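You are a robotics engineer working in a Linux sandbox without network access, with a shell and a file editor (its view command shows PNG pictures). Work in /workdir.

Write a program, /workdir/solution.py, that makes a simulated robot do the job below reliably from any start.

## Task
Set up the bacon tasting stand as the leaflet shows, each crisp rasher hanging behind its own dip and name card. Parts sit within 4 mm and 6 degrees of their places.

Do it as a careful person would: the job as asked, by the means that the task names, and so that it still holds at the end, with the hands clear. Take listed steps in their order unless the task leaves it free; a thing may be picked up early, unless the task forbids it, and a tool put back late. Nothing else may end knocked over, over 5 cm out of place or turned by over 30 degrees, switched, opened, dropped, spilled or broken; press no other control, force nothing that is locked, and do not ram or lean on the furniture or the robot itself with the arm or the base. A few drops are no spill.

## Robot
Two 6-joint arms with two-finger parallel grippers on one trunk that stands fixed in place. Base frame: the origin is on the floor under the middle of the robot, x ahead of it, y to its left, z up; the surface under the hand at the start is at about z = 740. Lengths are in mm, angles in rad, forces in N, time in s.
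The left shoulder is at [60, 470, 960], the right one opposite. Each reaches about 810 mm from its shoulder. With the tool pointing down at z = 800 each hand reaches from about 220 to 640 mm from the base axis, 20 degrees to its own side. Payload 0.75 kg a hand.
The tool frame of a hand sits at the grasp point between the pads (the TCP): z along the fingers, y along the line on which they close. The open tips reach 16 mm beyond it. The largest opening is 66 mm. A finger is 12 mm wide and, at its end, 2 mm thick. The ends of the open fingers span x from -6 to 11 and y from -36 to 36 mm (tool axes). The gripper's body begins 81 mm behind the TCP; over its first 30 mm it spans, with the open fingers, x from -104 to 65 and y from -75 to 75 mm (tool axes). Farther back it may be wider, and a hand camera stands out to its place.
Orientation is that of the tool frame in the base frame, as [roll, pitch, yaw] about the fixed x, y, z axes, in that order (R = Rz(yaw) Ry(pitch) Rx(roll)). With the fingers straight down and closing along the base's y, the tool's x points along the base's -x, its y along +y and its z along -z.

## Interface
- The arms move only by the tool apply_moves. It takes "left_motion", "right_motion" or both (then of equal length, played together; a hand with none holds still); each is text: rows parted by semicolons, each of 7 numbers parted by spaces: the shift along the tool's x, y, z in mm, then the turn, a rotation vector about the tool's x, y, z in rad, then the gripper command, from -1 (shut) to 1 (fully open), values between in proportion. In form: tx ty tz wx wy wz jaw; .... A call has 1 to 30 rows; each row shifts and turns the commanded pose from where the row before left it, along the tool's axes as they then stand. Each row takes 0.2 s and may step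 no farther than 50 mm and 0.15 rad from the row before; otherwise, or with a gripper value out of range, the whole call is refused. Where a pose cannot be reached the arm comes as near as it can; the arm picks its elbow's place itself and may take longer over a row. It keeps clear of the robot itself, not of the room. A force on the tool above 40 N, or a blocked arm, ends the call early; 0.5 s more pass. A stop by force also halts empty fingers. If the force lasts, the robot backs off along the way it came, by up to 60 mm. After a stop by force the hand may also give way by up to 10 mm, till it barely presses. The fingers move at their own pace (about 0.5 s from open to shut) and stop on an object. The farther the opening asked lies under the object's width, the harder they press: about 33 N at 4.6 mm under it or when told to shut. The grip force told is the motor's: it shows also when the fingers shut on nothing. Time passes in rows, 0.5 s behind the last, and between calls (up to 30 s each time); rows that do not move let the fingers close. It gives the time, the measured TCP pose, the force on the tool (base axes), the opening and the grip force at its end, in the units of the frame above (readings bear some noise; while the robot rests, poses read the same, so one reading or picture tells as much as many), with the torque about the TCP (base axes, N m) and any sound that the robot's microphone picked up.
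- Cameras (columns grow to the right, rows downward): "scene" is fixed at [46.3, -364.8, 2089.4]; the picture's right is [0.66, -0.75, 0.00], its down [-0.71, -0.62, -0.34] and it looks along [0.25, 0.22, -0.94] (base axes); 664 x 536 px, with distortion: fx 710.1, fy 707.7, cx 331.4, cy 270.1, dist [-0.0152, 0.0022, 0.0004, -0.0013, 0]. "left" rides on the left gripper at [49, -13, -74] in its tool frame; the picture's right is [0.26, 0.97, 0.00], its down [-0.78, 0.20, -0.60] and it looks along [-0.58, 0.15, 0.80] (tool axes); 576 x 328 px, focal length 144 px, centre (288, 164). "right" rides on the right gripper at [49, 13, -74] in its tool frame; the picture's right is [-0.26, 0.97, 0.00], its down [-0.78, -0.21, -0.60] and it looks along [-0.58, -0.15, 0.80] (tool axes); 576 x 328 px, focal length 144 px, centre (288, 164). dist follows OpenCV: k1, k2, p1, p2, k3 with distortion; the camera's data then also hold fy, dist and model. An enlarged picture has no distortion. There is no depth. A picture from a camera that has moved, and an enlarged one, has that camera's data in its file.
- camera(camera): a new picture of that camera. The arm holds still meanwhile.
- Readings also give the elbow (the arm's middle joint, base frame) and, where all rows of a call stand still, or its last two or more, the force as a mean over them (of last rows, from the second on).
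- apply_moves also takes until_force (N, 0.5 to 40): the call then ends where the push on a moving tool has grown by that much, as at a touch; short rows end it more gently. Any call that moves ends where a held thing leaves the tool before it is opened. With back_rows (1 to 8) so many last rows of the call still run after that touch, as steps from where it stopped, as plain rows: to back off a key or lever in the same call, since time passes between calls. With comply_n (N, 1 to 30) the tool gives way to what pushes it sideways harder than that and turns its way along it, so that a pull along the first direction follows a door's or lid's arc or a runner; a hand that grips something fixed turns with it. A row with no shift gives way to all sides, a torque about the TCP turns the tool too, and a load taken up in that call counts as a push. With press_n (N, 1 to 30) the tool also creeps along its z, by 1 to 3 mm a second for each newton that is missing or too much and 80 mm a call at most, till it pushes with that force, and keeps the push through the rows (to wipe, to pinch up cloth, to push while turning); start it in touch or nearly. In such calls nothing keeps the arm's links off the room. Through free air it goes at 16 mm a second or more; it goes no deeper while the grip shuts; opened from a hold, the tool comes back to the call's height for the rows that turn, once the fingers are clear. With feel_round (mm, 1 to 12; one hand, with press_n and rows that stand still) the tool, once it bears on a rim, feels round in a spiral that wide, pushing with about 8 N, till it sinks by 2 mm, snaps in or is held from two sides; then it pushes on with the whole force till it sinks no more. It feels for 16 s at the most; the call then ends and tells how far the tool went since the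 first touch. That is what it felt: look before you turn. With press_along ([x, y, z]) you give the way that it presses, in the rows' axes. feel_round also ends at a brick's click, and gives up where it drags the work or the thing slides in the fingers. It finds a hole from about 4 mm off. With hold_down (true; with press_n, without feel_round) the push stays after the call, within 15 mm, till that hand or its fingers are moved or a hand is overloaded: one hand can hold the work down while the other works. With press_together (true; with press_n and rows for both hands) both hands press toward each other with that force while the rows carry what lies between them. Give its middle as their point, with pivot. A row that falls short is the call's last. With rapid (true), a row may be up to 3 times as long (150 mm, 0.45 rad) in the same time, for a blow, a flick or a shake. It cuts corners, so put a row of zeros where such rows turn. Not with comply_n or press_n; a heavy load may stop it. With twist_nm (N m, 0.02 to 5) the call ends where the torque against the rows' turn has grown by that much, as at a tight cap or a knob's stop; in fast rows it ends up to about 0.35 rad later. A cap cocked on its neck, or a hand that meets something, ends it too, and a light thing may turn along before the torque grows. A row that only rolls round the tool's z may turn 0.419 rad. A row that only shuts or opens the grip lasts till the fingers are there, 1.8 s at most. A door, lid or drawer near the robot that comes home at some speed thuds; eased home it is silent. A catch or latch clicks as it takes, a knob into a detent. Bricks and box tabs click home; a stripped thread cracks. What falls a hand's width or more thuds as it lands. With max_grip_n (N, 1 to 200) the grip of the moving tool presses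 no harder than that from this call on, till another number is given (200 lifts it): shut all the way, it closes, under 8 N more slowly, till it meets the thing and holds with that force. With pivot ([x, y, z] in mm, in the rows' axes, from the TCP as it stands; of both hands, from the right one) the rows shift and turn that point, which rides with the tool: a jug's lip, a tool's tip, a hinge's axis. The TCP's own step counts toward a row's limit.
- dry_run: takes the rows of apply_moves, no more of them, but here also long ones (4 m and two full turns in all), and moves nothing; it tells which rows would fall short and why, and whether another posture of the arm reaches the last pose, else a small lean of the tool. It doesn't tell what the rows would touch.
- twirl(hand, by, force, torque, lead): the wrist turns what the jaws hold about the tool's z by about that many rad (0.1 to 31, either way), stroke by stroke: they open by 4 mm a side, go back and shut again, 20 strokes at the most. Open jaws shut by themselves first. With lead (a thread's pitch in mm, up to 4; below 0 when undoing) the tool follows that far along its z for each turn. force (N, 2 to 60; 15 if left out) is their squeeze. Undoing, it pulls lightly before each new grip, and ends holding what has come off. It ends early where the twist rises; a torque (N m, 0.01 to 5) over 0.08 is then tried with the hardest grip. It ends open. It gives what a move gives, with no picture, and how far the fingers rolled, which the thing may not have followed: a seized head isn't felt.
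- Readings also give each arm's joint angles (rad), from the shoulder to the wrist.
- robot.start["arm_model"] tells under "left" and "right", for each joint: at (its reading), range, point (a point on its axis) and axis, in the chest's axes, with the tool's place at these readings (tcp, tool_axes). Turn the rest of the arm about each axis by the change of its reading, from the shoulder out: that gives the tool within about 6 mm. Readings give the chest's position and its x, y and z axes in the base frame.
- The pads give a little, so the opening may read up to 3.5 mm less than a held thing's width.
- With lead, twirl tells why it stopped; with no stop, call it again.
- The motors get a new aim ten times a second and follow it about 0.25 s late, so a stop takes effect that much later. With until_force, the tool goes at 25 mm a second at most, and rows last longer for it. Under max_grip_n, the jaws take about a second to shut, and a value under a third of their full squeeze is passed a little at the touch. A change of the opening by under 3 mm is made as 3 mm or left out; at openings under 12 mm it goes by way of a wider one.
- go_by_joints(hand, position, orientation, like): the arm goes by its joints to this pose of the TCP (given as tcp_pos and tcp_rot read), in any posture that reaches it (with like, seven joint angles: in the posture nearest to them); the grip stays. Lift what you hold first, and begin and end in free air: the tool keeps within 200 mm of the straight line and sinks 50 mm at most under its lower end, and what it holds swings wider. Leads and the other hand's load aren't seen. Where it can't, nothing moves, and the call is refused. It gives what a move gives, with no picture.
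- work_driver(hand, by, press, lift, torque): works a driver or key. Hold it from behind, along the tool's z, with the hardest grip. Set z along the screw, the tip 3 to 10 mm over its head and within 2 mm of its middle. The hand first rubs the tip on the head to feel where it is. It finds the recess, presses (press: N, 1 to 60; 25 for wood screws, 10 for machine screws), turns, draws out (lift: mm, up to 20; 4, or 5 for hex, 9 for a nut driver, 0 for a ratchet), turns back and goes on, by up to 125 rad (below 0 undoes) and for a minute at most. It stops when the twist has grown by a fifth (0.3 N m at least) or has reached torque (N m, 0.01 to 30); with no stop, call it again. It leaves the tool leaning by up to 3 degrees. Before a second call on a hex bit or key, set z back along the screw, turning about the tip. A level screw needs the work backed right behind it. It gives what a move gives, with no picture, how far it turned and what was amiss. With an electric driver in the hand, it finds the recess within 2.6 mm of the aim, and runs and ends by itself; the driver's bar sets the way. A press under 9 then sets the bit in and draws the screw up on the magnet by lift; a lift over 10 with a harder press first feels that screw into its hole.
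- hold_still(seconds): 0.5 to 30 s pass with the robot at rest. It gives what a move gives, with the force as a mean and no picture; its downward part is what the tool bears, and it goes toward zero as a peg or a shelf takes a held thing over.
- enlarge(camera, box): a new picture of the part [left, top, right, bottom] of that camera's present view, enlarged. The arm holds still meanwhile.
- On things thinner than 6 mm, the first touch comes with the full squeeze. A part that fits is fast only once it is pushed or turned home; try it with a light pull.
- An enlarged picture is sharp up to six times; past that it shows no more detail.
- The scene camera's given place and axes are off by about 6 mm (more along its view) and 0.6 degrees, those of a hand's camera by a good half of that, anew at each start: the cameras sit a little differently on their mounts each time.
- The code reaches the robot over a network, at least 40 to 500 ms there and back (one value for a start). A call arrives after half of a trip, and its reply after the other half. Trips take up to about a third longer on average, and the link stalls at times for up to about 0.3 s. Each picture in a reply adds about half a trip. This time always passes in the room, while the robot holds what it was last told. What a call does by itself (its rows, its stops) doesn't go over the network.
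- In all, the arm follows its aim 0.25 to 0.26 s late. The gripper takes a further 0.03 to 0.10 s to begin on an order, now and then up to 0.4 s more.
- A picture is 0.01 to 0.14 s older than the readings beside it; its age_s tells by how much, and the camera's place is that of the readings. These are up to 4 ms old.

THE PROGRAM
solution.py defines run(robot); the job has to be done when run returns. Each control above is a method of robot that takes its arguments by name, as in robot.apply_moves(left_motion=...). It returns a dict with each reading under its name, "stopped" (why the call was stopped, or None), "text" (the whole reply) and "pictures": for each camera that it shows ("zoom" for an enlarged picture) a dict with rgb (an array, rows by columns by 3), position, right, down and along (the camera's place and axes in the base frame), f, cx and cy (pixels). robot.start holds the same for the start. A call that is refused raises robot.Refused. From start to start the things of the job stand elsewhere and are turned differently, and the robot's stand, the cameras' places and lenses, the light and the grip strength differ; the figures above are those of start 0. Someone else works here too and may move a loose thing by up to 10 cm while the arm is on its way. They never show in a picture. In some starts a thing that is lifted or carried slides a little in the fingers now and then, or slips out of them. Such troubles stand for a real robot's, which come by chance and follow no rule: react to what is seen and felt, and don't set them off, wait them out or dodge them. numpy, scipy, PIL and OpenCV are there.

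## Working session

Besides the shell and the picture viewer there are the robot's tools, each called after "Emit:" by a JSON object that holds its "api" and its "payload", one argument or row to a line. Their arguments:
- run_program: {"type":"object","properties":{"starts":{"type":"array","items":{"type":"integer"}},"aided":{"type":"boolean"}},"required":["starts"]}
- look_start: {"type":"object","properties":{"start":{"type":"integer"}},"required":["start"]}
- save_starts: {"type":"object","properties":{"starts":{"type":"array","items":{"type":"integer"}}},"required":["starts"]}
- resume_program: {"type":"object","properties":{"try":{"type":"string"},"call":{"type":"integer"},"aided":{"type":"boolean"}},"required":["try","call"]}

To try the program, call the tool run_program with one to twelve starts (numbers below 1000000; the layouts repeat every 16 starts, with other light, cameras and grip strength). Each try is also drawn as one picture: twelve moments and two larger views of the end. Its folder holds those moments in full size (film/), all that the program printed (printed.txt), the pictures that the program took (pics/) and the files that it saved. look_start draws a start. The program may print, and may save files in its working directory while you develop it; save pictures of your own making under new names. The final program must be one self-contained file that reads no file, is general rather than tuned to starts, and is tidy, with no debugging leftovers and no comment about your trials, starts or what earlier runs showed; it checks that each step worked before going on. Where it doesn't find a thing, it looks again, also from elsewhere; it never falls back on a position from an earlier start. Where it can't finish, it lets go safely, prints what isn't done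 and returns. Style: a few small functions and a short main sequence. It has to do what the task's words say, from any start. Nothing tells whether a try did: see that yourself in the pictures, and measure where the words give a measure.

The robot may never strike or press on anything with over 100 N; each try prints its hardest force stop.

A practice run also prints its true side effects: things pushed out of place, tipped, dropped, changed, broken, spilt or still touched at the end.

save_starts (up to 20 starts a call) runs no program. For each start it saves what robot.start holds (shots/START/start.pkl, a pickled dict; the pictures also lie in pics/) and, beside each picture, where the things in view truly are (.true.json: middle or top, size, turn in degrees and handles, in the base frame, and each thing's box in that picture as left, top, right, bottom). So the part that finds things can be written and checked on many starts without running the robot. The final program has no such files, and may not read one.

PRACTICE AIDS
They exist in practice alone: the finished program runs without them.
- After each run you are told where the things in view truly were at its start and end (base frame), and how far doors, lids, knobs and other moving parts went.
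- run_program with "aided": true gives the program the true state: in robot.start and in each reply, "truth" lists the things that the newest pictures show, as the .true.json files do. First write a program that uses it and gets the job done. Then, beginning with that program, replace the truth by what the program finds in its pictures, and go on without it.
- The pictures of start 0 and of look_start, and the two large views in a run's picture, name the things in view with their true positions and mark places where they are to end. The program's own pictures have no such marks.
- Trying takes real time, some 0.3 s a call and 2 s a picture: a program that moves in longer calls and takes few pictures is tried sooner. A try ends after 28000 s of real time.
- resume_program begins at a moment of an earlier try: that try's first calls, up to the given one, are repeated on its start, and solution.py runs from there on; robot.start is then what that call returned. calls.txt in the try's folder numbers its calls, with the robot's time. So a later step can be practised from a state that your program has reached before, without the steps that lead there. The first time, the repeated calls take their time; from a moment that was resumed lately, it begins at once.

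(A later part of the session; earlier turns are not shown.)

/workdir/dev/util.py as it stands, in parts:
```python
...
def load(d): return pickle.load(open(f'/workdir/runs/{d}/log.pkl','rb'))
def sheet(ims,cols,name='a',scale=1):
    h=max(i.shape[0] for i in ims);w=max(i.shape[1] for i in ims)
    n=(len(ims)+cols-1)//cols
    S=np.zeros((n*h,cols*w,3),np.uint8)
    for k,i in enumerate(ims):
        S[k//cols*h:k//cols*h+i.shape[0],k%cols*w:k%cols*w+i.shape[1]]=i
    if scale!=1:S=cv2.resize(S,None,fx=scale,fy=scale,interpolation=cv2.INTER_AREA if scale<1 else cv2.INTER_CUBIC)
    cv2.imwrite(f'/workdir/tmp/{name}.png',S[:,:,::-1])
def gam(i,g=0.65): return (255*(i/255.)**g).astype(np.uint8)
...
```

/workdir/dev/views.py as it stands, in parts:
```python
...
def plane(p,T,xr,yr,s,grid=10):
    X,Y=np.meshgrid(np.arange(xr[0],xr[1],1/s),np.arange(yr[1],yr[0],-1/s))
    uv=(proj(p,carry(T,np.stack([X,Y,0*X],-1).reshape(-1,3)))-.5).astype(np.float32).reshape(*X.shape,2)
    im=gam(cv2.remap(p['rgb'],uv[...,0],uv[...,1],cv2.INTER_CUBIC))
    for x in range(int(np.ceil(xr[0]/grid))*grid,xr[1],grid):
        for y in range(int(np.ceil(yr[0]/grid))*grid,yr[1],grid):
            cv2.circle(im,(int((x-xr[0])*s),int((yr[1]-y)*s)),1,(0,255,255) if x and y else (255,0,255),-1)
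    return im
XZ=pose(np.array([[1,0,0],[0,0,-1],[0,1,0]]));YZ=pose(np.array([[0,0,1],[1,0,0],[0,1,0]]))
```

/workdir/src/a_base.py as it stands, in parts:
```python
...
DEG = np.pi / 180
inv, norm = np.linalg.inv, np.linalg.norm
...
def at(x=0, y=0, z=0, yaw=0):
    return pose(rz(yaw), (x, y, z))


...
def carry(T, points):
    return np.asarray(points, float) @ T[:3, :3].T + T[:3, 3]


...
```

```bash
cd /workdir && for f in lib v7 views util plib cal3 p_survey probe_geo lay; do echo "#### $f"; cat dev/$f.py; done
```

```text
#### lib
# the program's parts, for offline work
import glob,time
from util import *
exec(''.join(open(f).read() for f in sorted(glob.glob('/workdir/src/[a-z]_*.py'))))
def overlay(view,thing,T,im=None,reach=2):
    im=gam(np.clip(view.rgb,0,255)) if im is None else im
    E=view.edges(thing,T)
    if len(E):
        u,_=view.normals(E,T);m,n,f=view.match(E,T,reach)
        for a,b,c in zip(u,m,f):cv2.circle(im,tuple((a*16).astype(int)),14,(0,255,0) if c and norm(a-b)<1.2 else (255,0,255),-1,cv2.LINE_AA,4)
    return im
def crop(view,thing,T,size=(400,300),reach=2,label=''):
    E=np.vstack(thing.edges(carry(inv(T),view.T[:3,3])));u=view.pixels(carry(T,E[:,:3]));u=np.clip(u,0,view.rgb.shape[1::-1])
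    c=(u.min(0)+u.max(0))/2;s=min(np.array(size)/(np.ptp(u,axis=0)*1.2+20));A=np.array([[s,0,size[0]/2-s*c[0]],[0,s,size[1]/2-s*c[1]]])
    im=cv2.warpAffine(gam(np.clip(view.rgb,0,255)),A,size,flags=cv2.INTER_CUBIC);E=view.edges(thing,T)
    if len(E):
        u,_=view.normals(E,T);m,n,f=view.match(E,T,reach)
        for a,b,k in zip(u,m,f):cv2.circle(im,tuple(((a*s+A[:,2])*16).astype(int)),16,(0,255,0) if k and norm(a-b)<1.2 else (255,0,255),-1,cv2.LINE_AA,4)
    cv2.putText(im,label,(4,16),0,.5,(255,255,0),1,cv2.LINE_AA);return im
#### v7
from lib import *
class Th:
    def __init__(s,e):s.edges=e
def mosaic(L):
    f=L[0]['f'];cx,cy=L[0]['cx'],L[0]['cy'];im=np.zeros((1072,1328,3),np.uint8)
    for mode in(cv2.BORDER_REPLICATE,):
      for p,(x,y) in zip(L[:4],[(0,0),(664,0),(0,536),(664,536)]):
        s=f/p['f'];A=np.array([[s,0,cx-.5-s*(p['cx']-.5)-x],[0,s,cy-.5-s*(p['cy']-.5)-y]])
        im[y:y+536,x:x+664]=cv2.warpAffine(p['rgb'],A,(664,536),flags=cv2.INTER_CUBIC,borderMode=mode)
    return dict(L[0],rgb=im)
RUNS={0:'013_start0',13:'013_start13',**{k:'017_start%d'%k for k in range(1,13)}}
if __name__=='__main__':
  out={}
  for k,r in RUNS.items():
    L=load(r);p=mosaic(L);v=View(p,matrix_of(p));tr={t['name']+('2' if i==2 else ''):t for i,t in enumerate(L[4]['truth'])}
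    t=tr['walnut tasting stand'];S=at(*t['centre'][:2],740,t['yaw']*DEG);st=Th(stand_edges);t0=time.time()
    c=search(v,st,[S@at(yaw=a*DEG) for a in(-1,0,1)],grid(np.arange(-40,41,2),np.arange(-40,41,2),[0]),2)
    T,sh=fit([v],st,c[0][1],c[0][1],np.array([.01,.01,.05,20,20,10]),4)
    d=inv(S)@T;print(k,'%.2f %.2f'%(c[0][0],sh),np.degrees(rotvec(d[:3,:3])),d[:3,3],'%.2fs'%(time.time()-t0))
    v.T=S@inv(T)@v.T;out[k]=(p,v.T,tr)
  pickle.dump(out,open('../tmp/mos.pkl','wb'))
#### views
# calibrated views for offline work
import sys;sys.path.insert(0,'/workdir/src')
from util import *
from a_base import *
CAL={'right':(np.radians([0,1.1,0,0.3,-4.33,-0.12,-0.73][1:]),),}
def camT(p):
    return pose(Rotation.from_matrix(np.stack([p['right'],p['down'],p['along']],1)).as_matrix(),p['position'])
OFFS={'right':np.radians([1.1,0,0.3,-4.33,-0.12,-0.73]),'left':np.radians([0,0,0,0,0,-2.35])}
MNT={'right':twist(np.r_[np.radians([-.09,-.09,.11]),-2.7,-.85,-1.3]),'left':twist(np.r_[np.radians([.13,.23,.02]),.1,.6,7.4])}
GIV={'right':pose(turn(np.radians([-25.77,-33.42,100.85])),[48.09,12.6,-74.04]),'left':pose(turn(np.radians([-31.17,-23.96,72.54])),[48.37,-12.51,-73.54])}
def true_tool(p):
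    s=p['cam'];sh=at(60,470 if s=='left' else -470,960);return sh@forward(inverse(inv(sh)@camT(p)@inv(GIV[s]))+OFFS[s])
def calibrated(p):
    q=dict(p);s=p['cam'];C=true_tool(p)@GIV[s]@MNT[s];q['right'],q['down'],q['along'],q['position']=C[:3].T;return q
def tri(obs):
    A=0;b=0
    for p,uv in obs:
        d=ray(p,uv)[0];d/=norm(d);M=np.eye(3)-np.outer(d,d);A=A+M;b=b+M@p['position']
    P=np.linalg.solve(A,b);return P,[norm(proj(p,P)[0]-uv) for p,uv in obs]
def plane(p,T,xr,yr,s,grid=10):
    X,Y=np.meshgrid(np.arange(xr[0],xr[1],1/s),np.arange(yr[1],yr[0],-1/s))
    uv=(proj(p,carry(T,np.stack([X,Y,0*X],-1).reshape(-1,3)))-.5).astype(np.float32).reshape(*X.shape,2)
    im=gam(cv2.remap(p['rgb'],uv[...,0],uv[...,1],cv2.INTER_CUBIC))
    for x in range(int(np.ceil(xr[0]/grid))*grid,xr[1],grid):
        for y in range(int(np.ceil(yr[0]/grid))*grid,yr[1],grid):
            cv2.circle(im,(int((x-xr[0])*s),int((yr[1]-y)*s)),1,(0,255,255) if x and y else (255,0,255),-1)
    return im
XZ=pose(np.array([[1,0,0],[0,0,-1],[0,1,0]]));YZ=pose(np.array([[0,0,1],[1,0,0],[0,1,0]]))
#### util
import pickle,cv2,numpy as np
np.set_printoptions(precision=2,suppress=True,linewidth=170)
def load(d): return pickle.load(open(f'/workdir/runs/{d}/log.pkl','rb'))
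def sheet(ims,cols,name='a',scale=1):
    h=max(i.shape[0] for i in ims);w=max(i.shape[1] for i in ims)
    n=(len(ims)+cols-1)//cols
    S=np.zeros((n*h,cols*w,3),np.uint8)
    for k,i in enumerate(ims):
        S[k//cols*h:k//cols*h+i.shape[0],k%cols*w:k%cols*w+i.shape[1]]=i
    if scale!=1:S=cv2.resize(S,None,fx=scale,fy=scale,interpolation=cv2.INTER_AREA if scale<1 else cv2.INTER_CUBIC)
    cv2.imwrite(f'/workdir/tmp/{name}.png',S[:,:,::-1])
def gam(i,g=0.65): return (255*(i/255.)**g).astype(np.uint8)
def proj(p,P):
    d=np.atleast_2d(P)-p['position'];z=d@p['along']
    return np.stack([d@p['right']/z*p['f']+p['cx'],d@p['down']/z*p['f']+p['cy']],1)
def ray(p,uv):
    uv=np.atleast_2d(uv).astype(float)
    return p['along']+np.outer((uv[:,0]-p['cx'])/p['f'],p['right'])+np.outer((uv[:,1]-p['cy'])/p['f'],p['down'])
def onz(p,uv,z):
    d=ray(p,uv);return p['position']+d*((z-p['position'][2])/d[:,2])[:,None]
def rect(p,c,yaw,z,xr,yr,s,grid=10):
    y=np.radians(yaw);ex=np.array([np.cos(y),np.sin(y),0]);ey=np.array([-np.sin(y),np.cos(y),0])
    X,Y=np.meshgrid(np.arange(xr[0],xr[1],1/s),np.arange(yr[1],yr[0],-1/s))
    P=np.array([c[0],c[1],z])+X.reshape(-1,1)*ex+Y.reshape(-1,1)*ey
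    uv=proj(p,P).astype(np.float32).reshape(*X.shape,2)
    im=gam(cv2.remap(p['rgb'],uv[...,0],uv[...,1],cv2.INTER_CUBIC))
    if grid:
        for x in range(int(np.ceil(xr[0]/grid))*grid,xr[1],grid):
            for yy in range(int(np.ceil(yr[0]/grid))*grid,yr[1],grid):
                cv2.circle(im,(int((x-xr[0])*s),int((yr[1]-yy)*s)),1,(0,255,255) if x and yy else (255,0,255),-1)
    return im
#### plib
import numpy as np, cv2, pickle, time
from scipy.spatial.transform import Rotation as Rot
np.set_printoptions(precision=2,suppress=True,linewidth=160)
def pose(R,p):
    T=np.eye(4);T[:3,:3]=R;T[:3,3]=p;return T
def read(r,s): return pose(Rot.from_euler('xyz',r[s+'_tcp_rot']).as_matrix(),r[s+'_tcp_pos'])
def rv(R): return Rot.from_matrix(R).as_rotvec()
def RV(v): return Rot.from_rotvec(v).as_matrix()
DOWN=np.diag([-1.,1,-1])
def tool(p,yaw=0,tilt=0,spin=0):
    return pose(RV([0,0,np.radians(yaw)])@RV([0,-np.radians(tilt),0])@DOWN@RV([0,0,np.radians(spin)]),p)
def rows(A,B,jaw,step=30,turn=0.12):
    w=rv(A[:3,:3].T@B[:3,:3]);d=B[:3,3]-A[:3,3]
    n=max(1,int(np.ceil(max(np.linalg.norm(d)/step,np.linalg.norm(w)/turn))))
    out=[]
    for i in range(n):
        R=A[:3,:3]@RV(w*i/n)
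        out.append(' '.join('%.5f'%v for v in [*(R.T@d/n),*(w/n),jaw]))
    return out
class Arm:
    def __init__(s,robot,side):
        s.robot=robot;s.side=side;s.r=robot.start;s.cmd=read(s.r,side);s.jaw=1
    def go(s,T,jaw=None,step=30,**k):
        if jaw is not None:s.jaw=jaw
        rr=rows(s.cmd,T,s.jaw,step)
        for i in range(0,len(rr),30):
            s.r=s.robot.apply_moves(**{s.side+'_motion':';'.join(rr[i:i+30])},**k)
        s.cmd=T.copy()
        return s.r
    def now(s): return read(s.r,s.side)
    def show(s,tag=''):
        N=s.now();print(tag,'t',s.r['time_s'],'cmd',s.cmd[:3,3],'err',N[:3,3]-s.cmd[:3,3],'rot',np.degrees(rv(N[:3,:3]@s.cmd[:3,:3].T)),'F',s.r[s.side+'_force'],'q',s.r[s.side+'_joint angles'],s.r['stopped'])
LOG=[]
def snap(robot,arm,cam,box=None,tag=''):
    r=robot.enlarge(camera=cam,box=[int(v) for v in box]) if box is not None else robot.camera(camera=cam)
    p=dict(r['pictures']['zoom' if box is not None else cam]);p['cam']=cam;p['tag']=tag
    if arm is not None:
        p['r']={k:v for k,v in arm.r.items() if k not in('pictures','truth','text')};p['cmd']=arm.cmd.copy()
    p['truth']=r.get('truth');LOG.append(p);return p
def proj(p,P):
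    d=np.atleast_2d(P)-p['position'];z=d@p['along']
    return np.stack([d@p['right']/z*p['f']+p['cx'],d@p['down']/z*p['f']+p['cy']],1)
def look(robot,arm,P,zoom,tag=''):
    u,v=proj(robot.start['pictures']['scene'],np.array(P,float))[0]
    w,h=332/zoom,268/zoom
    u=np.clip(u,w,664-w);v=np.clip(v,h,536-h)
    return snap(robot,arm,'scene',[u-w,v-h,u+w,v+h],tag)
def save(): pickle.dump(LOG,open('log.pkl','wb'))
def thing(r,n): return [t for t in r['truth'] if n in t['name']][0]
#### cal3
import fit0
from fit0 import *
from kin0 import fk,ik,rz,ry,shoulder
exec(open('cal2.py').read().split('for run in')[0])
g={'H': 21.6, 'wy': -12, 'wr': 24, 'wd': 12.4, 'sx': 168, 'sy': 50.0, 'so': 13.0, 'sc': 9.6, 'cy': -68, 'cz': 31.25, 'cl': 31.05, 'cw': 4.8, 'sz': 36.0, 'wx': 80}
for run in('006_start10','006_start5'):
  sets=pickle.load(open(f'../tmp/sets_{run}.pkl','rb'))
  for side in('right','left'):
    D=[]
    for ps,X,S,qual in sets:
        if ps[0]['cam']!=side:continue
        r=ps[0]['r'];T=pose(Rot.from_euler('xyz',r[side+'_tcp_rot']).as_matrix(),r[side+'_tcp_pos'])
        E=stand(g,inv(X)[:3,3]);ms=[]
        for p in ps:
            m=match(p,X,E,2);ms.append((p,E[m[2],:3],m[0][m[2]],m[1][m[2]]))
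        D.append((ik(side,T),inv(T)@camT(ps[0]),S,ms,X))
    M=D[0][1]
    def res(x,mode):
        out=[]
        for q,_,S,ms,X in D:
            dq=x[:6].copy()
            if mode>=1:dq[1:5]+=x[15:19]*grav(q)
            C=pose(RV([0,0,x[14]]),[x[12],x[13],0])@fk(side,q+dq)@M@twist(x[6:12],np.zeros(3))
            Y=inv(C)@S if mode>=0 else X
            for p,P,u,n in ms:
                Q=app(Y,P);v=pix(p,Q)
                if mode>=2:v=v+x[19:21]+Q[:,:2]/Q[:,2:]*p['f']*x[21]
                out.append(np.sum((v-u)*n,1))
        return np.r_[np.concatenate(out),x[:6]*2,x[6:9]*10,x[9:12]/20,x[12:14]/2,x[14]*50,x[15:]]
    x=np.zeros(22);print('free',np.median(np.abs(res(x,-1))))
    for mode in(0,1,2):
        r=least_squares(res,x,args=(mode,),loss='cauchy',f_scale=3,x_scale='jac',max_nfev=10)
        r=least_squares(res,r.x,args=(mode,),loss='cauchy',f_scale=.5,x_scale='jac',max_nfev=20);x=r.x
        print(run,side,mode,'med %.3f'%np.median(np.abs(r.fun)),'off',np.degrees(r.x[:6]),'cam',np.degrees(r.x[6:9]),r.x[9:12],'k',r.x[15:19]*1000,'px',r.x[19:]*[1,1,100])
#### p_survey


import pickle
def jac(a,q):
    return np.array([(a.pose_at(q+d)[:3,3]-a.pose_at(q)[:3,3])/1e-5 for d in np.eye(6)*1e-5]).T
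NOISE=np.array([1.2,1.5,1.5,3,4,4])*1e-3
class A2(Arm):
    way=np.zeros(6);LOG=None
    def go(self,qs,relax=0,hold=1,slow=1,freeze=False,tag=''):
        rows,start,last,way=[],self.q,self.q,self.way.copy();moved=np.zeros(6,bool)
        for q in qs:
            moving=abs(q-last)>5e-4;moved|=moving
            way,last=np.where(moving,np.sign(q-last),way),np.where(moving,q,last)
            aim=q+self.lag[:,0]+np.where(moved,way,0)*self.lag[:,1]
            if freeze:aim[3:]=self.angles_at(self.command)[3:];moved[3:]=False
            C=self.pose_at(aim)
            for T in line(self.command,C,45 if slow==1 else 2.5):rows+=rows_between(self.command,T,1);self.command=T
        rows+=rows_between(self.command,self.command,1)*hold
        if relax:
            c=aim-np.where(moved,way,0)*self.lag[:,1]
            for k in range(1,relax+1):
                T=self.pose_at(aim+(c-aim)*k/relax);rows+=rows_between(self.command,T,1);self.command=T
        self.send(rows);self.way=way
        d=min(norm(q-start),1);self.lag_doubt=self.lag_doubt+np.diag([5e-4+4e-3*d,1e-4+5e-4*d])**2
        for j in np.flatnonzero(moved):
            h,P=np.array([1,way[j]]),self.lag_doubt[j];g=P@h/(h@P@h+NOISE[j]**2)
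            self.lag[j]+=g*(aim[j]-self.q[j]-h@self.lag[j]);self.lag_doubt[j]=P-np.outer(g,h@P)
        self.LOG.append(dict(tag=tag,start=start,want=q,aim=aim,cmd=self.angles_at(self.command),q=self.q,way=way*moved,lag=self.lag.copy(),err=self.pose_at(self.q)[:3,3]-self.pose_at(q)[:3,3]))
    def to(self,T,**k): self.go([self.angles_at(P) for P in line(self.tool,T)],**k)
    def big(self,T,**k):
        q=self.q.copy();q[:3]+=np.linalg.solve(jac(self,q)[:,:3],T[:3,3]-self.tool[:3,3]);self.go([q],**k)
    def shift(self,d,tag,T):
        C=at(*d)@self.command;s=self.q;self.send(rows_between(self.command,C,1)+rows_between(C,C,1));self.command=C
        self.LOG.append(dict(tag=tag,start=s,aim=self.angles_at(C),cmd=self.angles_at(C),q=self.q,err=self.tool[:3,3]-T[:3,3]))
def run(robot):
    LOG=[]
    arms=[Arm(robot,'left'),A2(robot,'right')]
    for a in arms:
        up=a.tool.copy();up[2,3]=1070
        a.follow(line(a.tool,up)+a.arc(up,a.parked),learn=False)
    def snap(box):
        r=robot.enlarge(camera='scene',box=[int(v) for v in box]);p=dict(r['pictures']['zoom']);p['truth']=r.get('truth');p['box']=box;LOG.append(p);return p
    for b in[(0,0,332,268),(332,0,664,268),(0,268,332,536),(332,268,664,536),(0,0,664,536)]:snap(b)
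    p=LOG[-1]
    for P in([760,-150,860],[470,-470,800]):
        t=[t for t in p['truth'] if 'stand' in t['name']][0]['centre'];d=np.array(P)+[0,t[1]+120,0]-p['position'];z=d@p['along']
        u=np.clip(d@p['right']/z*p['f']+p['cx'],111,553);v=np.clip(d@p['down']/z*p['f']+p['cy'],90,446);snap((u-110,v-89,u+110,v+89))
    pickle.dump(LOG,open('log.pkl','wb'))
    rng=np.random.default_rng(int(robot.start['right_tcp_pos'][0]*10));a.LOG=[]
    for trial in range(12):
        s='ABCDEF'[trial%6]
        T=a.unpolar([rng.uniform(.5,.9),rng.uniform(430,520),20,rng.uniform(-1.2,1.2),0,rng.uniform(-.3,0)]);up=at(0,0,50)@T
        a.go([a.angles_at(P) for P in a.arc(a.tool,up)+line(up,T)],tag=s+'in',relax=3*(s=='B'))
        T=at(*rng.normal(0,1.5,2),-8)@T
        for i in range(5):
            tag=s+str(i)
            if i==4:T=at(0,0,-5)@T
            if s=='A':a.to(T,tag=tag)
            if s=='B':a.to(T,tag=tag,relax=3,slow=2)
            if s=='C':a.big(T,tag=tag,freeze=True)
            if s=='D':a.shift((T[:3,3]-a.tool[:3,3])*1.3 if i<4 else [0,0,-5],tag,T)
            if s=='E':a.go([a.angles_at(P) for P in([at(0,0,8)@T] if 0<i<4 else [])+[at(0,0,3)@T,T]],tag=tag)
            if s=='F':
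                T[2,3]-=2*(i<4);a.big(T,tag=tag,freeze=True,slow=2)
    pickle.dump(a.LOG,open('servo.pkl','wb'))
#### probe_geo
def run(robot):
    a=Arm(robot,'right');b=Arm(robot,'left');S=robot.start
    def visit(arm,T,P,zooms,tag,via=990):
        U=arm.cmd.copy();U[2,3]=max(U[2,3],via)
        if ik(arm.side,U) is not None:arm.go(U)
        U=T.copy();U[2,3]=max(U[2,3],via)
        if ik(arm.side,U) is not None:arm.go(U)
        print(tag,ik(arm.side,T));arm.go(T);arm.go(T);arm.go(T);arm.go(T)
        p=snap(robot,arm,arm.side,[0,0,576,328],tag)
        for z in zooms:
            u,v=proj(p,np.array(P,float))[0];w,h=288/z,164/z;u=np.clip(u,w,576-w);v=np.clip(v,h,328-h)
            snap(robot,arm,arm.side,[u-w,v-h,u+w,v+h],tag)
    c=lambda n:np.array(thing(S,n)['centre'])
    b.go(tool([300,600,1050]))
    r=c('pepper rasher')
    visit(a,tool(r+[-20,0,100],-8,0),r,[2,4],'rasher')
    visit(a,tool(r+[-45,-5,75],-8,20),r,[2,4],'rasher')
    visit(a,tool(r+[20,-60,60],60,20),r,[2,4],'rasher')
    visit(a,tool(r+[60,50,80],-70,0),r,[2,4],'rasher')
    r=c('rail');e=r+168*np.array([np.cos(np.radians(-88)),np.sin(np.radians(-88)),0])
    visit(a,tool(e+[20,10,60],0,0),e,[3,6],'rail')
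    s=c('stand')+[-68,-120,10]
    visit(a,tool(s+[10,0,50],0,0),s,[3,6],'slot')
    visit(a,tool(s+[0,0,45],80,10),s,[3,6],'slot')
    visit(a,tool([560,-120,930],10,25),[800,-170,830],[2,4],'leaflet')
    a.go(tool([400,-200,1020]));a.go(tool([300,-620,1050]))
    r=c('herb name');visit(b,tool(r+[20,0,90],0,0),r+[40,0,0],[2,4],'card',1000)
    r=c('chilli name');visit(b,tool(r+[-10,20,80],-80,20),r,[2,4],'card',1000)
    r=c('mustard');visit(b,tool(r+[0,0,50],-20,0),r,[2,4],'cup',1000)
    visit(b,tool(r+[-20,10,45],-30,25),r,[2,4],'cup',1000)
    r=c('post');visit(b,tool(r+[0,0,130],-80,0),r,[2,4],'post',1000)
    visit(b,tool(r+[-50,30,60],-20,25),r+[0,0,70],[2,5],'post',1000)
    save()
#### lay
from util import *
import json
ims=[]
for k in range(16):
    s=pickle.load(open(f'../shots/{k}/start.pkl','rb'))
    p=s['pictures']['scene'];im=gam(p['rgb']).copy()
    cv2.putText(im,str(k),(10,40),0,1.3,(255,255,0),3);ims.append(im)
    T=json.load(open(f'../shots/{k}/pics/000_scene.true.json'))['things']
    print(k,np.round(p['position']),round(p['f']),'L',s['left_tcp_pos'],'R',s['right_tcp_pos'])
    print('   ',' '.join('%s(%d,%d|%d)'%(t['name'].replace('crisp ','').replace('name ','').replace('walnut tasting ','').replace('brass ','').replace('bacon ','').replace(' ','_')[:9],*t['centre'][:2],t['yaw']) for t in sorted(T,key=lambda t:t['name'].split()[-1])))
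sheet(ims[:9],3,'a',0.9);sheet(ims[9:],3,'b',0.9)
```

View /workdir/start0/pics/000_scene.png

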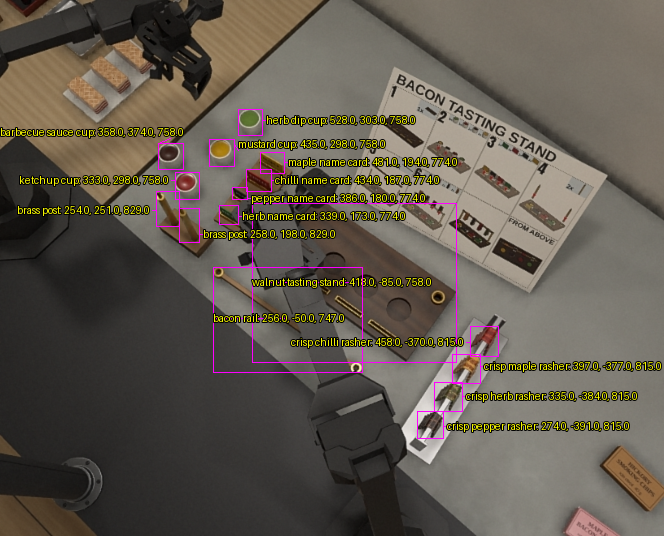

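```bash
cd /workdir && cat shots/0/pics/*scene*.true.json | head -c 6000; ls shots/0 shots/0/pics; ls runs/017_start1 runs/017_start1/*
```

```text
{"time_s": 0.0, "things": [{"name": "walnut tasting stand", "centre": [418.0, -85.0, 758.0], "size": [380.0, 170.0, 36.0], "yaw": -86.0, "tilt": 0, "foot_top_z": [740.0, 776.0], "box": [252, 203, 456, 362]}, {"name": "brass post", "centre": [254.0, 251.0, 829.0], "size": [14.0, 14.0, 171.0], "yaw": -85.0, "tilt": 0, "foot_top_z": [744.0, 915.0], "box": [156, 191, 179, 226]}, {"name": "brass post", "centre": [258.0, 198.0, 829.0], "size": [14.0, 14.0, 171.0], "yaw": -85.0, "tilt": 0, "foot_top_z": [744.0, 915.0], "box": [179, 208, 199, 242]}, {"name": "bacon rail", "centre": [256.0, -50.0, 747.0], "size": [358.0, 20.0, 14.0], "yaw": 96.0, "tilt": 0, "foot_top_z": [740.0, 754.0], "box": [213, 267, 362, 372]}, {"name": "crisp maple rasher", "centre": [397.0, -377.0, 815.0], "size": [30.0, 34.0, 88.0], "yaw": 7.0, "tilt": 0, "foot_top_z": [771.0, 859.0], "box": [452, 354, 480, 383]}, {"name": "mustard cup", "centre": [435.0, 298.0, 758.0], "size": [46.0, 46.0, 36.0], "yaw": 74.0, "tilt": 0, "foot_top_z": [740.0, 776.0], "box": [209, 139, 234, 166]}, {"name": "maple name card", "centre": [481.0, 194.0, 774.0], "size": [56.0, 2.0, 44.0], "yaw": -82.0, "tilt": 0, "foot_top_z": [752.0, 796.0], "box": [260, 152, 284, 173]}, {"name": "crisp pepper rasher", "centre": [274.0, -391.0, 815.0], "size": [30.0, 34.0, 88.0], "yaw": 7.0, "tilt": 0, "foot_top_z": [771.0, 859.0], "box": [417, 411, 443, 438]}, {"name": "barbecue sauce cup", "centre": [358.0, 374.0, 758.0], "size": [46.0, 46.0, 36.0], "yaw": -95.0, "tilt": 0, "foot_top_z": [740.0, 776.0], "box": [158, 143, 183, 169]}, {"name": "pepper name card", "centre": [386.0, 180.0, 774.0], "size":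 [56.0, 2.0, 44.0], "yaw": -82.0, "tilt": 0, "foot_top_z": [752.0, 796.0], "box": [232, 187, 247, 199]}, {"name": "crisp chilli rasher", "centre": [458.0, -370.0, 815.0], "size": [30.0, 34.0, 88.0], "yaw": 7.0, "tilt": 0, "foot_top_z": [771.0, 859.0], "box": [470, 326, 498, 356]}, {"name": "ketchup cup", "centre": [333.0, 298.0, 758.0], "size": [46.0, 46.0, 36.0], "yaw": 80.0, "tilt": 0, "foot_top_z": [740.0, 776.0], "box": [175, 172, 199, 199]}, {"name": "chilli name card", "centre": [434.0, 187.0, 774.0], "size": [56.0, 2.0, 44.0], "yaw": -82.0, "tilt": 0, "foot_top_z": [752.0, 796.0], "box": [246, 169, 271, 191]}, {"name": "crisp herb rasher", "centre": [335.0, -384.0, 815.0], "size": [30.0, 34.0, 88.0], "yaw": 7.0, "tilt": 0, "foot_top_z": [771.0, 859.0], "box": [434, 382, 462, 411]}, {"name": "herb dip cup", "centre": [528.0, 303.0, 758.0], "size": [46.0, 46.0, 36.0], "yaw": -90.0, "tilt": 0, "foot_top_z": [740.0, 776.0], "box": [238, 109, 262, 135]}, {"name": "herb name card", "centre": [339.0, 173.0, 774.0], "size": [56.0, 2.0, 44.0], "yaw": -82.0, "tilt": 0, "foot_top_z": [752.0, 796.0], "box": [219, 205, 238, 224]}]}shots/0:
pics
start.pkl

shots/0/pics:
000_left.json
000_left.png
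000_left.true.json
000_right.json
000_right.png
000_right.true.json
000_scene.json
000_scene.png
000_scene.true.json
runs/017_start1/calls.txt
runs/017_start1/film.png
runs/017_start1/log.pkl
runs/017_start1/printed.txt
runs/017_start1/servo.pkl
runs/017_start1/solution.py

runs/017_start1:
calls.txt
film
film.png
log.pkl
pics
printed.txt
servo.pkl
solution.py

runs/017_start1/film:
00_0s.png
01_18s.png
02_38s.png
03_49s.png
04_67s.png
05_78s.png
06_95s.png
07_108s.png
08_132s.png
09_148s.png
10_181s.png
11_192s.png

runs/017_start1/pics:
000_left.json
000_left.png
000_right.json
000_right.png
000_scene.json
000_scene.png
009_zoom.json
009_zoom.png
010_zoom.json
010_zoom.png
011_zoom.json
011_zoom.png
012_zoom.json
012_zoom.png
013_zoom.json
013_zoom.png
014_zoom.json
014_zoom.png
016_zoom.json
016_zoom.png
```

```bash
cd /workdir/dev && cat > v8.py <<'E'
from lib import *
M=pickle.load(open('../tmp/mos.pkl','rb'))
sheet([gam(M[10][0]['rgb'])],1,'a')
L=load('012_start10')
for i,p in enumerate(L):print(i,p['cam'],p['tag'],round(p['f']),end=' | ')
sheet([gam(p['rgb']) for p in L[0:15] if p['f']>200 or p['tag']=='rail'],3,'b')
E
python v8.py
```

```text
0 right rasher 144 | 1 right rasher 289 | 2 right rasher 578 | 3 right rasher 144 | 4 right rasher 289 | 5 right rasher 578 | 6 right rasher 144 | 7 right rasher 289 | 8 right rasher 578 | 9 right rasher 144 | 10 right rasher 289 | 11 right rasher 578 | 12 right rail 144 | 13 right rail 433 | 14 right rail 861 | 15 right slot 144 | 16 right slot 431 | 17 right slot 866 | 18 right slot 144 | 19 right slot 431 | 20 right slot 866 | 21 right leaflet 144 | 22 right leaflet 289 | 23 right leaflet 578 | 24 left card 144 | 25 left card 289 | 26 left card 578 | 27 left card 144 | 28 left card 289 | 29 left card 578 | 30 left cup 144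 | 31 left cup 289 | 32 left cup 578 | 33 left cup 144 | 34 left cup 289 | 35 left cup 578 | 36 left post 144 | 37 left post 289 | 38 left post 578 | 39 left post 144 | 40 left post 289 | 41 left post 723 | 
```

View /workdir/tmp/a.png

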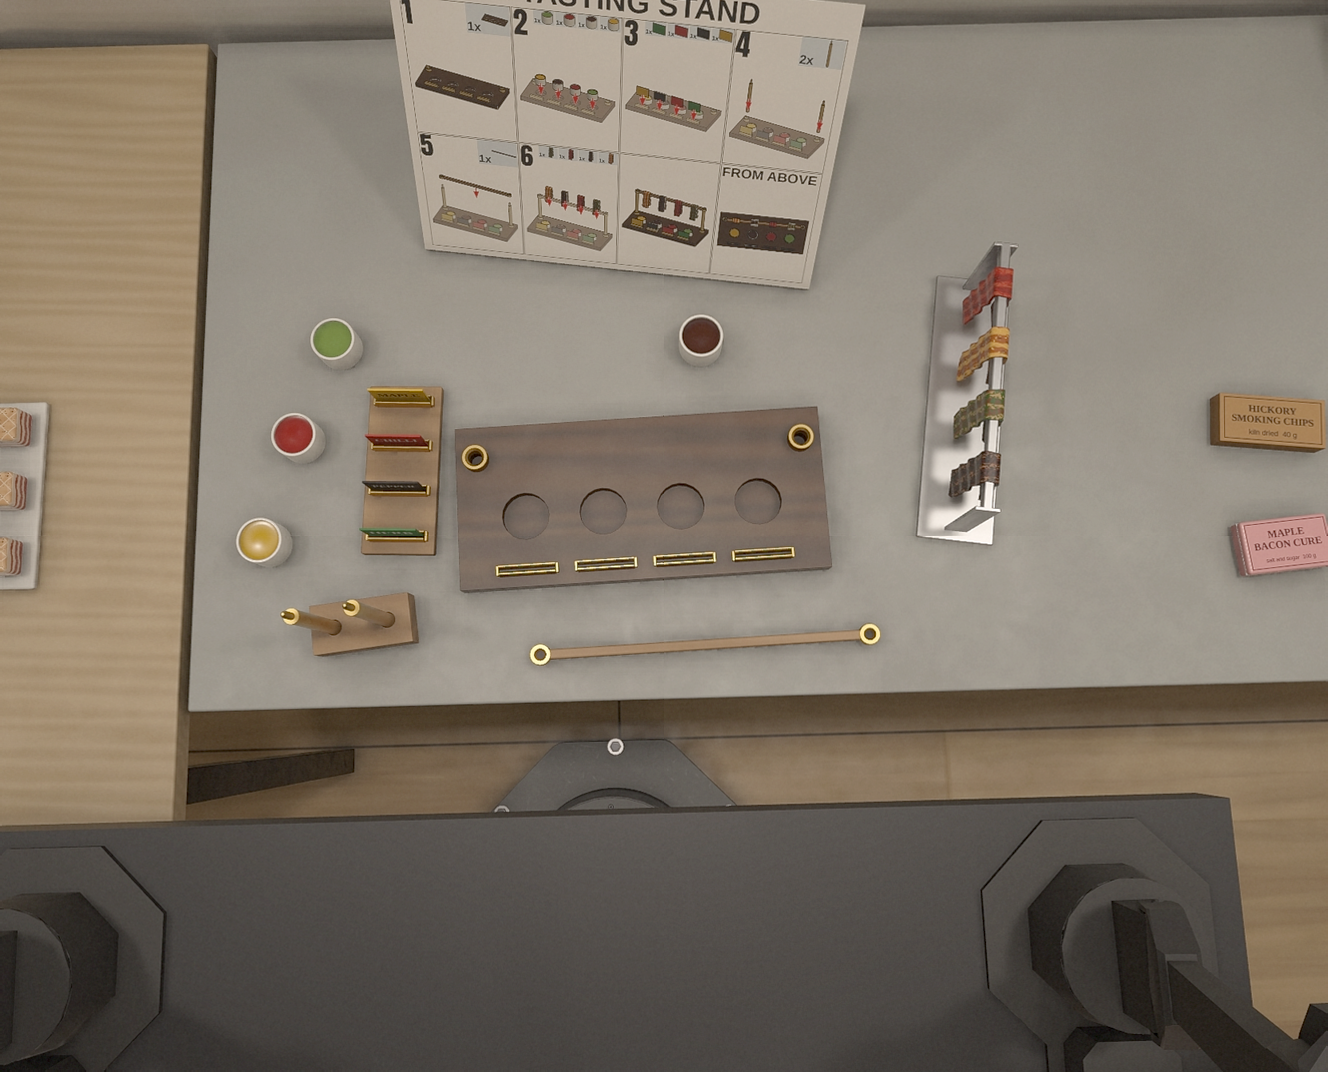

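View /workdir/tmp/b.png

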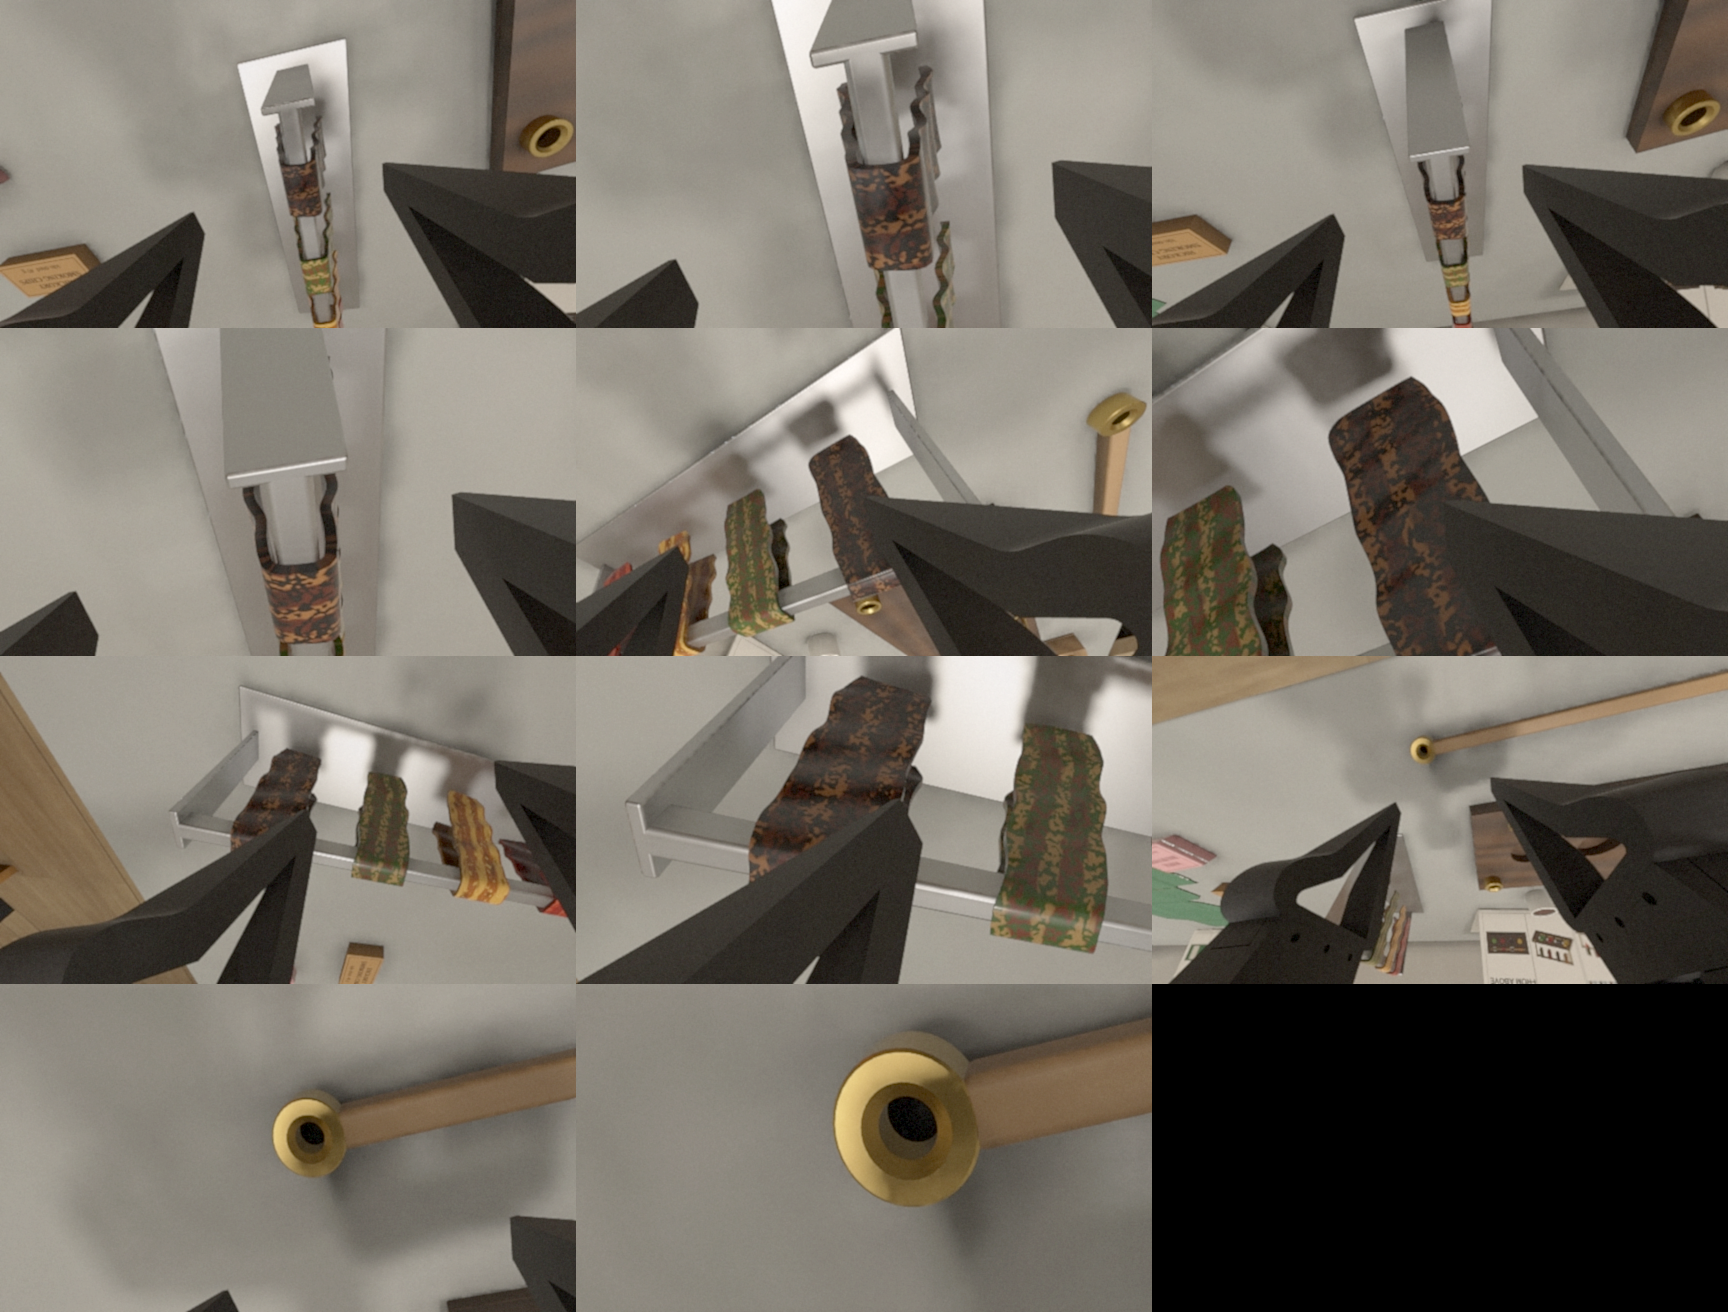

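```bash
cd /workdir/dev && cat > v8.py <<'E'
from lib import *
L=load('012_start10')
sheet([gam(L[i]['rgb']) for i in (17,20,22,25,26,29,31,32,35,37,40,41)],3,'b')
E
python v8.py
```

```text
(no output)
```

View /workdir/tmp/b.png

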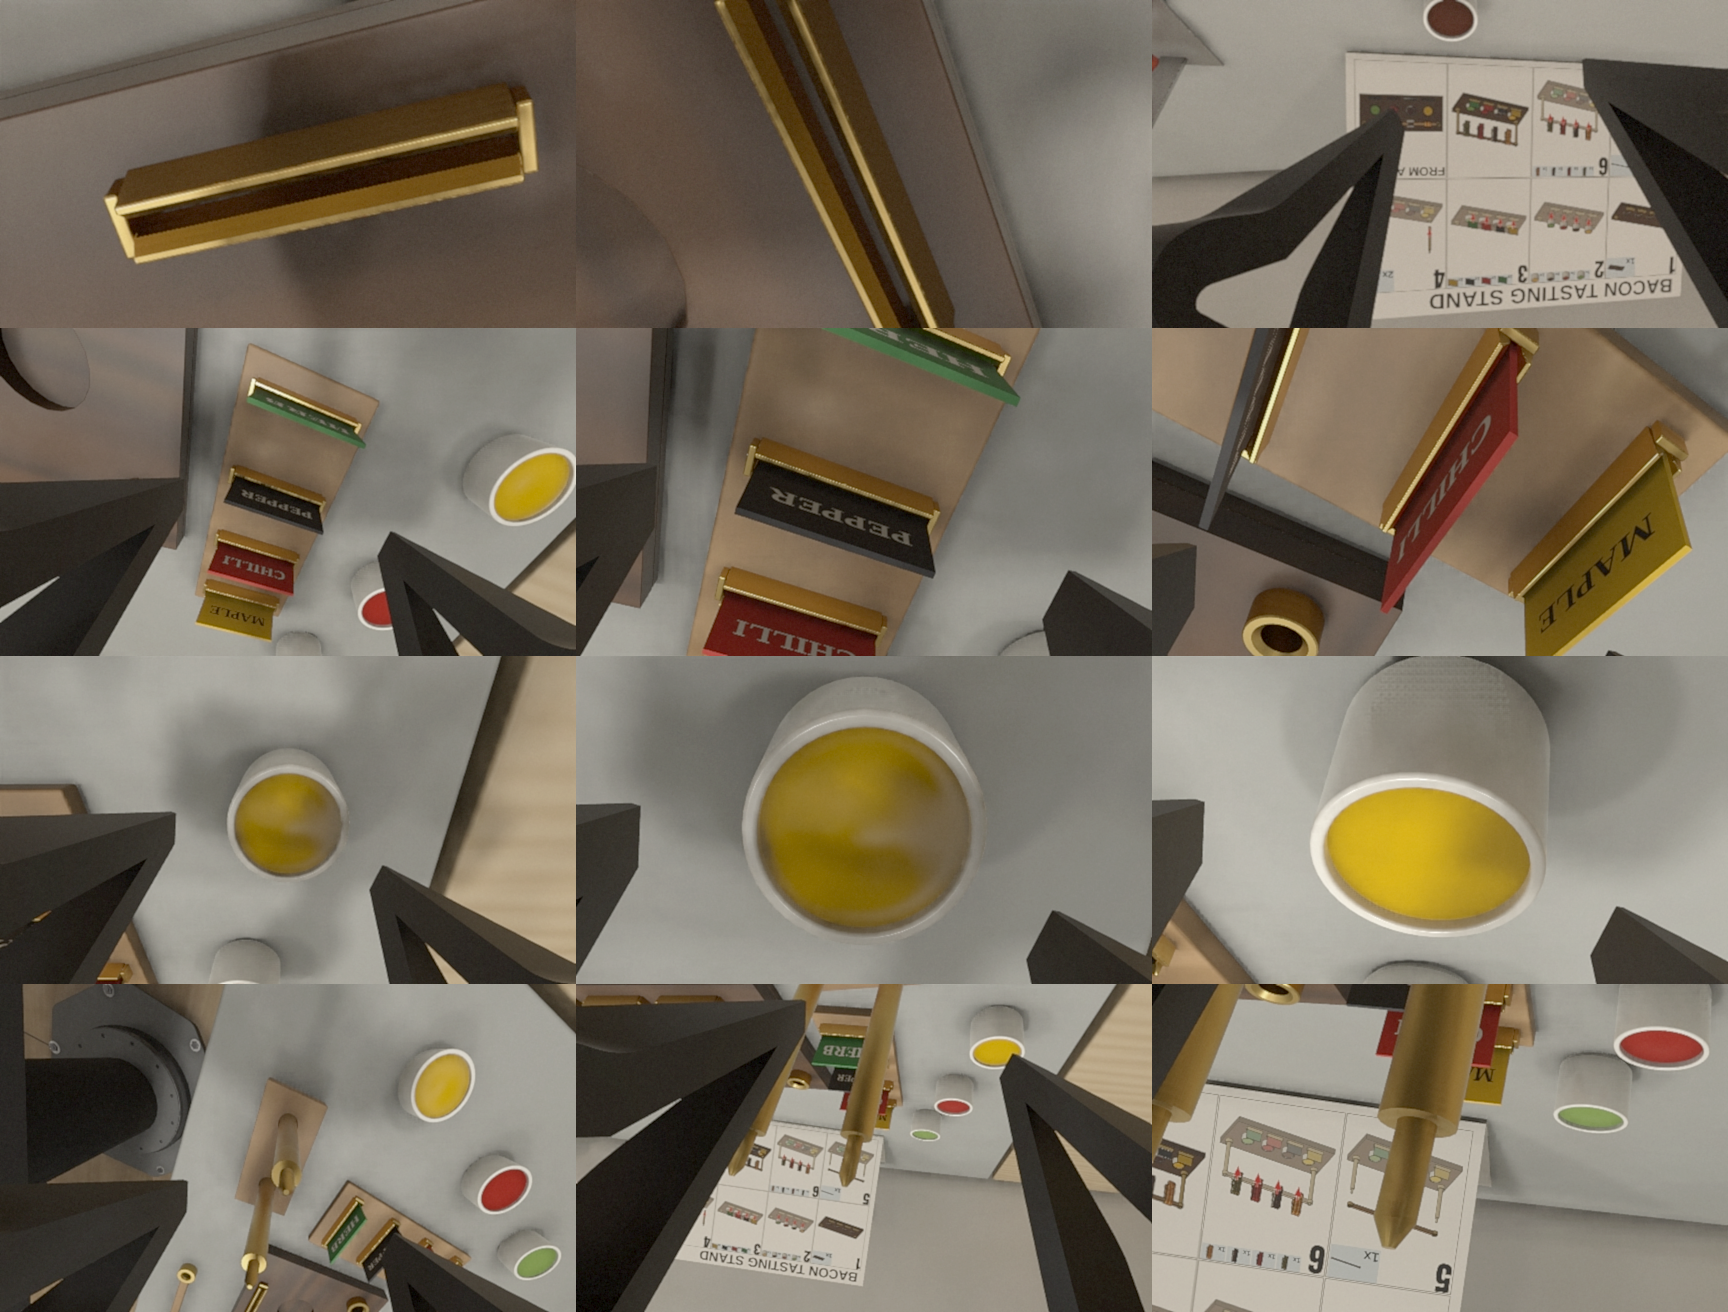

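```bash
cd /workdir/dev && cat > v9.py <<'E'
from lib import *
from views import plane,XZ,YZ
M=pickle.load(open('../tmp/mos.pkl','rb'))
def pic(k):
    p,C,tr=M[k];q=dict(p);q['right'],q['down'],q['along'],q['position']=C[:3].T;return q,tr
def frames(tr):
    c=np.array([tr[f+' name card']['centre'] for f in FLAVOURS]).mean(0);d=np.subtract(tr['maple name card']['centre'],tr['herb name card']['centre'])
    H=at(*c[:2],740,np.arctan2(d[1],d[0])-np.pi/2)
    ps=[t for n,t in tr.items() if 'post' in n];c=np.mean([t['centre'] for t in ps],0);B=at(*c[:2],740,ps[0]['yaw']*DEG)
    c=np.array([tr['crisp %s rasher'%f]['centre'] for f in FLAVOURS]).mean(0);d=np.subtract(tr['crisp chilli rasher']['centre'],tr['crisp pepper rasher']['centre'])
    R=at(*c[:2],740,np.arctan2(d[1],d[0]))
    return H,B,R
if __name__=='__main__':
  ims=[]
  for k in(10,3,5):
    q,tr=pic(k);H,B,R=frames(tr);print(k,q['position'],carry(inv(H),q['position']),carry(inv(B),q['position']),carry(inv(R),q['position']))
    ims+=[plane(q,H@at(0,0,12,np.pi/2),(-110,110),(-55,55),2.6),plane(q,B@at(0,0,30),(-70,70),(-35,35),4),plane(q,R@at(0,0,3),(-170,170),(-60,110),1.7)]
  sheet(ims,3,'a')
  for k in M:print(k,np.round(M[k][1][:3,3]),end=';')
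E
python v9.py
```

```text
10 [ 262.41  -86.11 1830.09] [ 277.9  -253.24 1090.09] [ 287.36 -138.64 1090.09] [-361.9   278.8  1090.09]
3 [ 220.65 -136.34 1770.25] [ 282.11 -204.78 1030.25] [ 327.13   93.13 1030.25] [-273.74  269.78 1030.25]
5 [ 117.18 -198.09 1823.01] [ 360.58 -335.29 1083.01] [ 387.37  -26.94 1083.01] [-321.96  184.51 1083.01]
0 [  29. -365. 2091.];13 [ 147. -830. 1513.];1 [ 163. -151. 1841.];2 [ 206. -264. 1786.];3 [ 221. -136. 1770.];4 [ 191. -268. 1824.];5 [ 117. -198. 1823.];6 [ 114. -248. 1807.];7 [ 225. -367. 1760.];8 [ 162. -312. 1803.];9 [  82. -288. 1776.];10 [ 262.  -86. 1830.];11 [ 172. -288. 1771.];12 [ 226. -229. 1808.];
```

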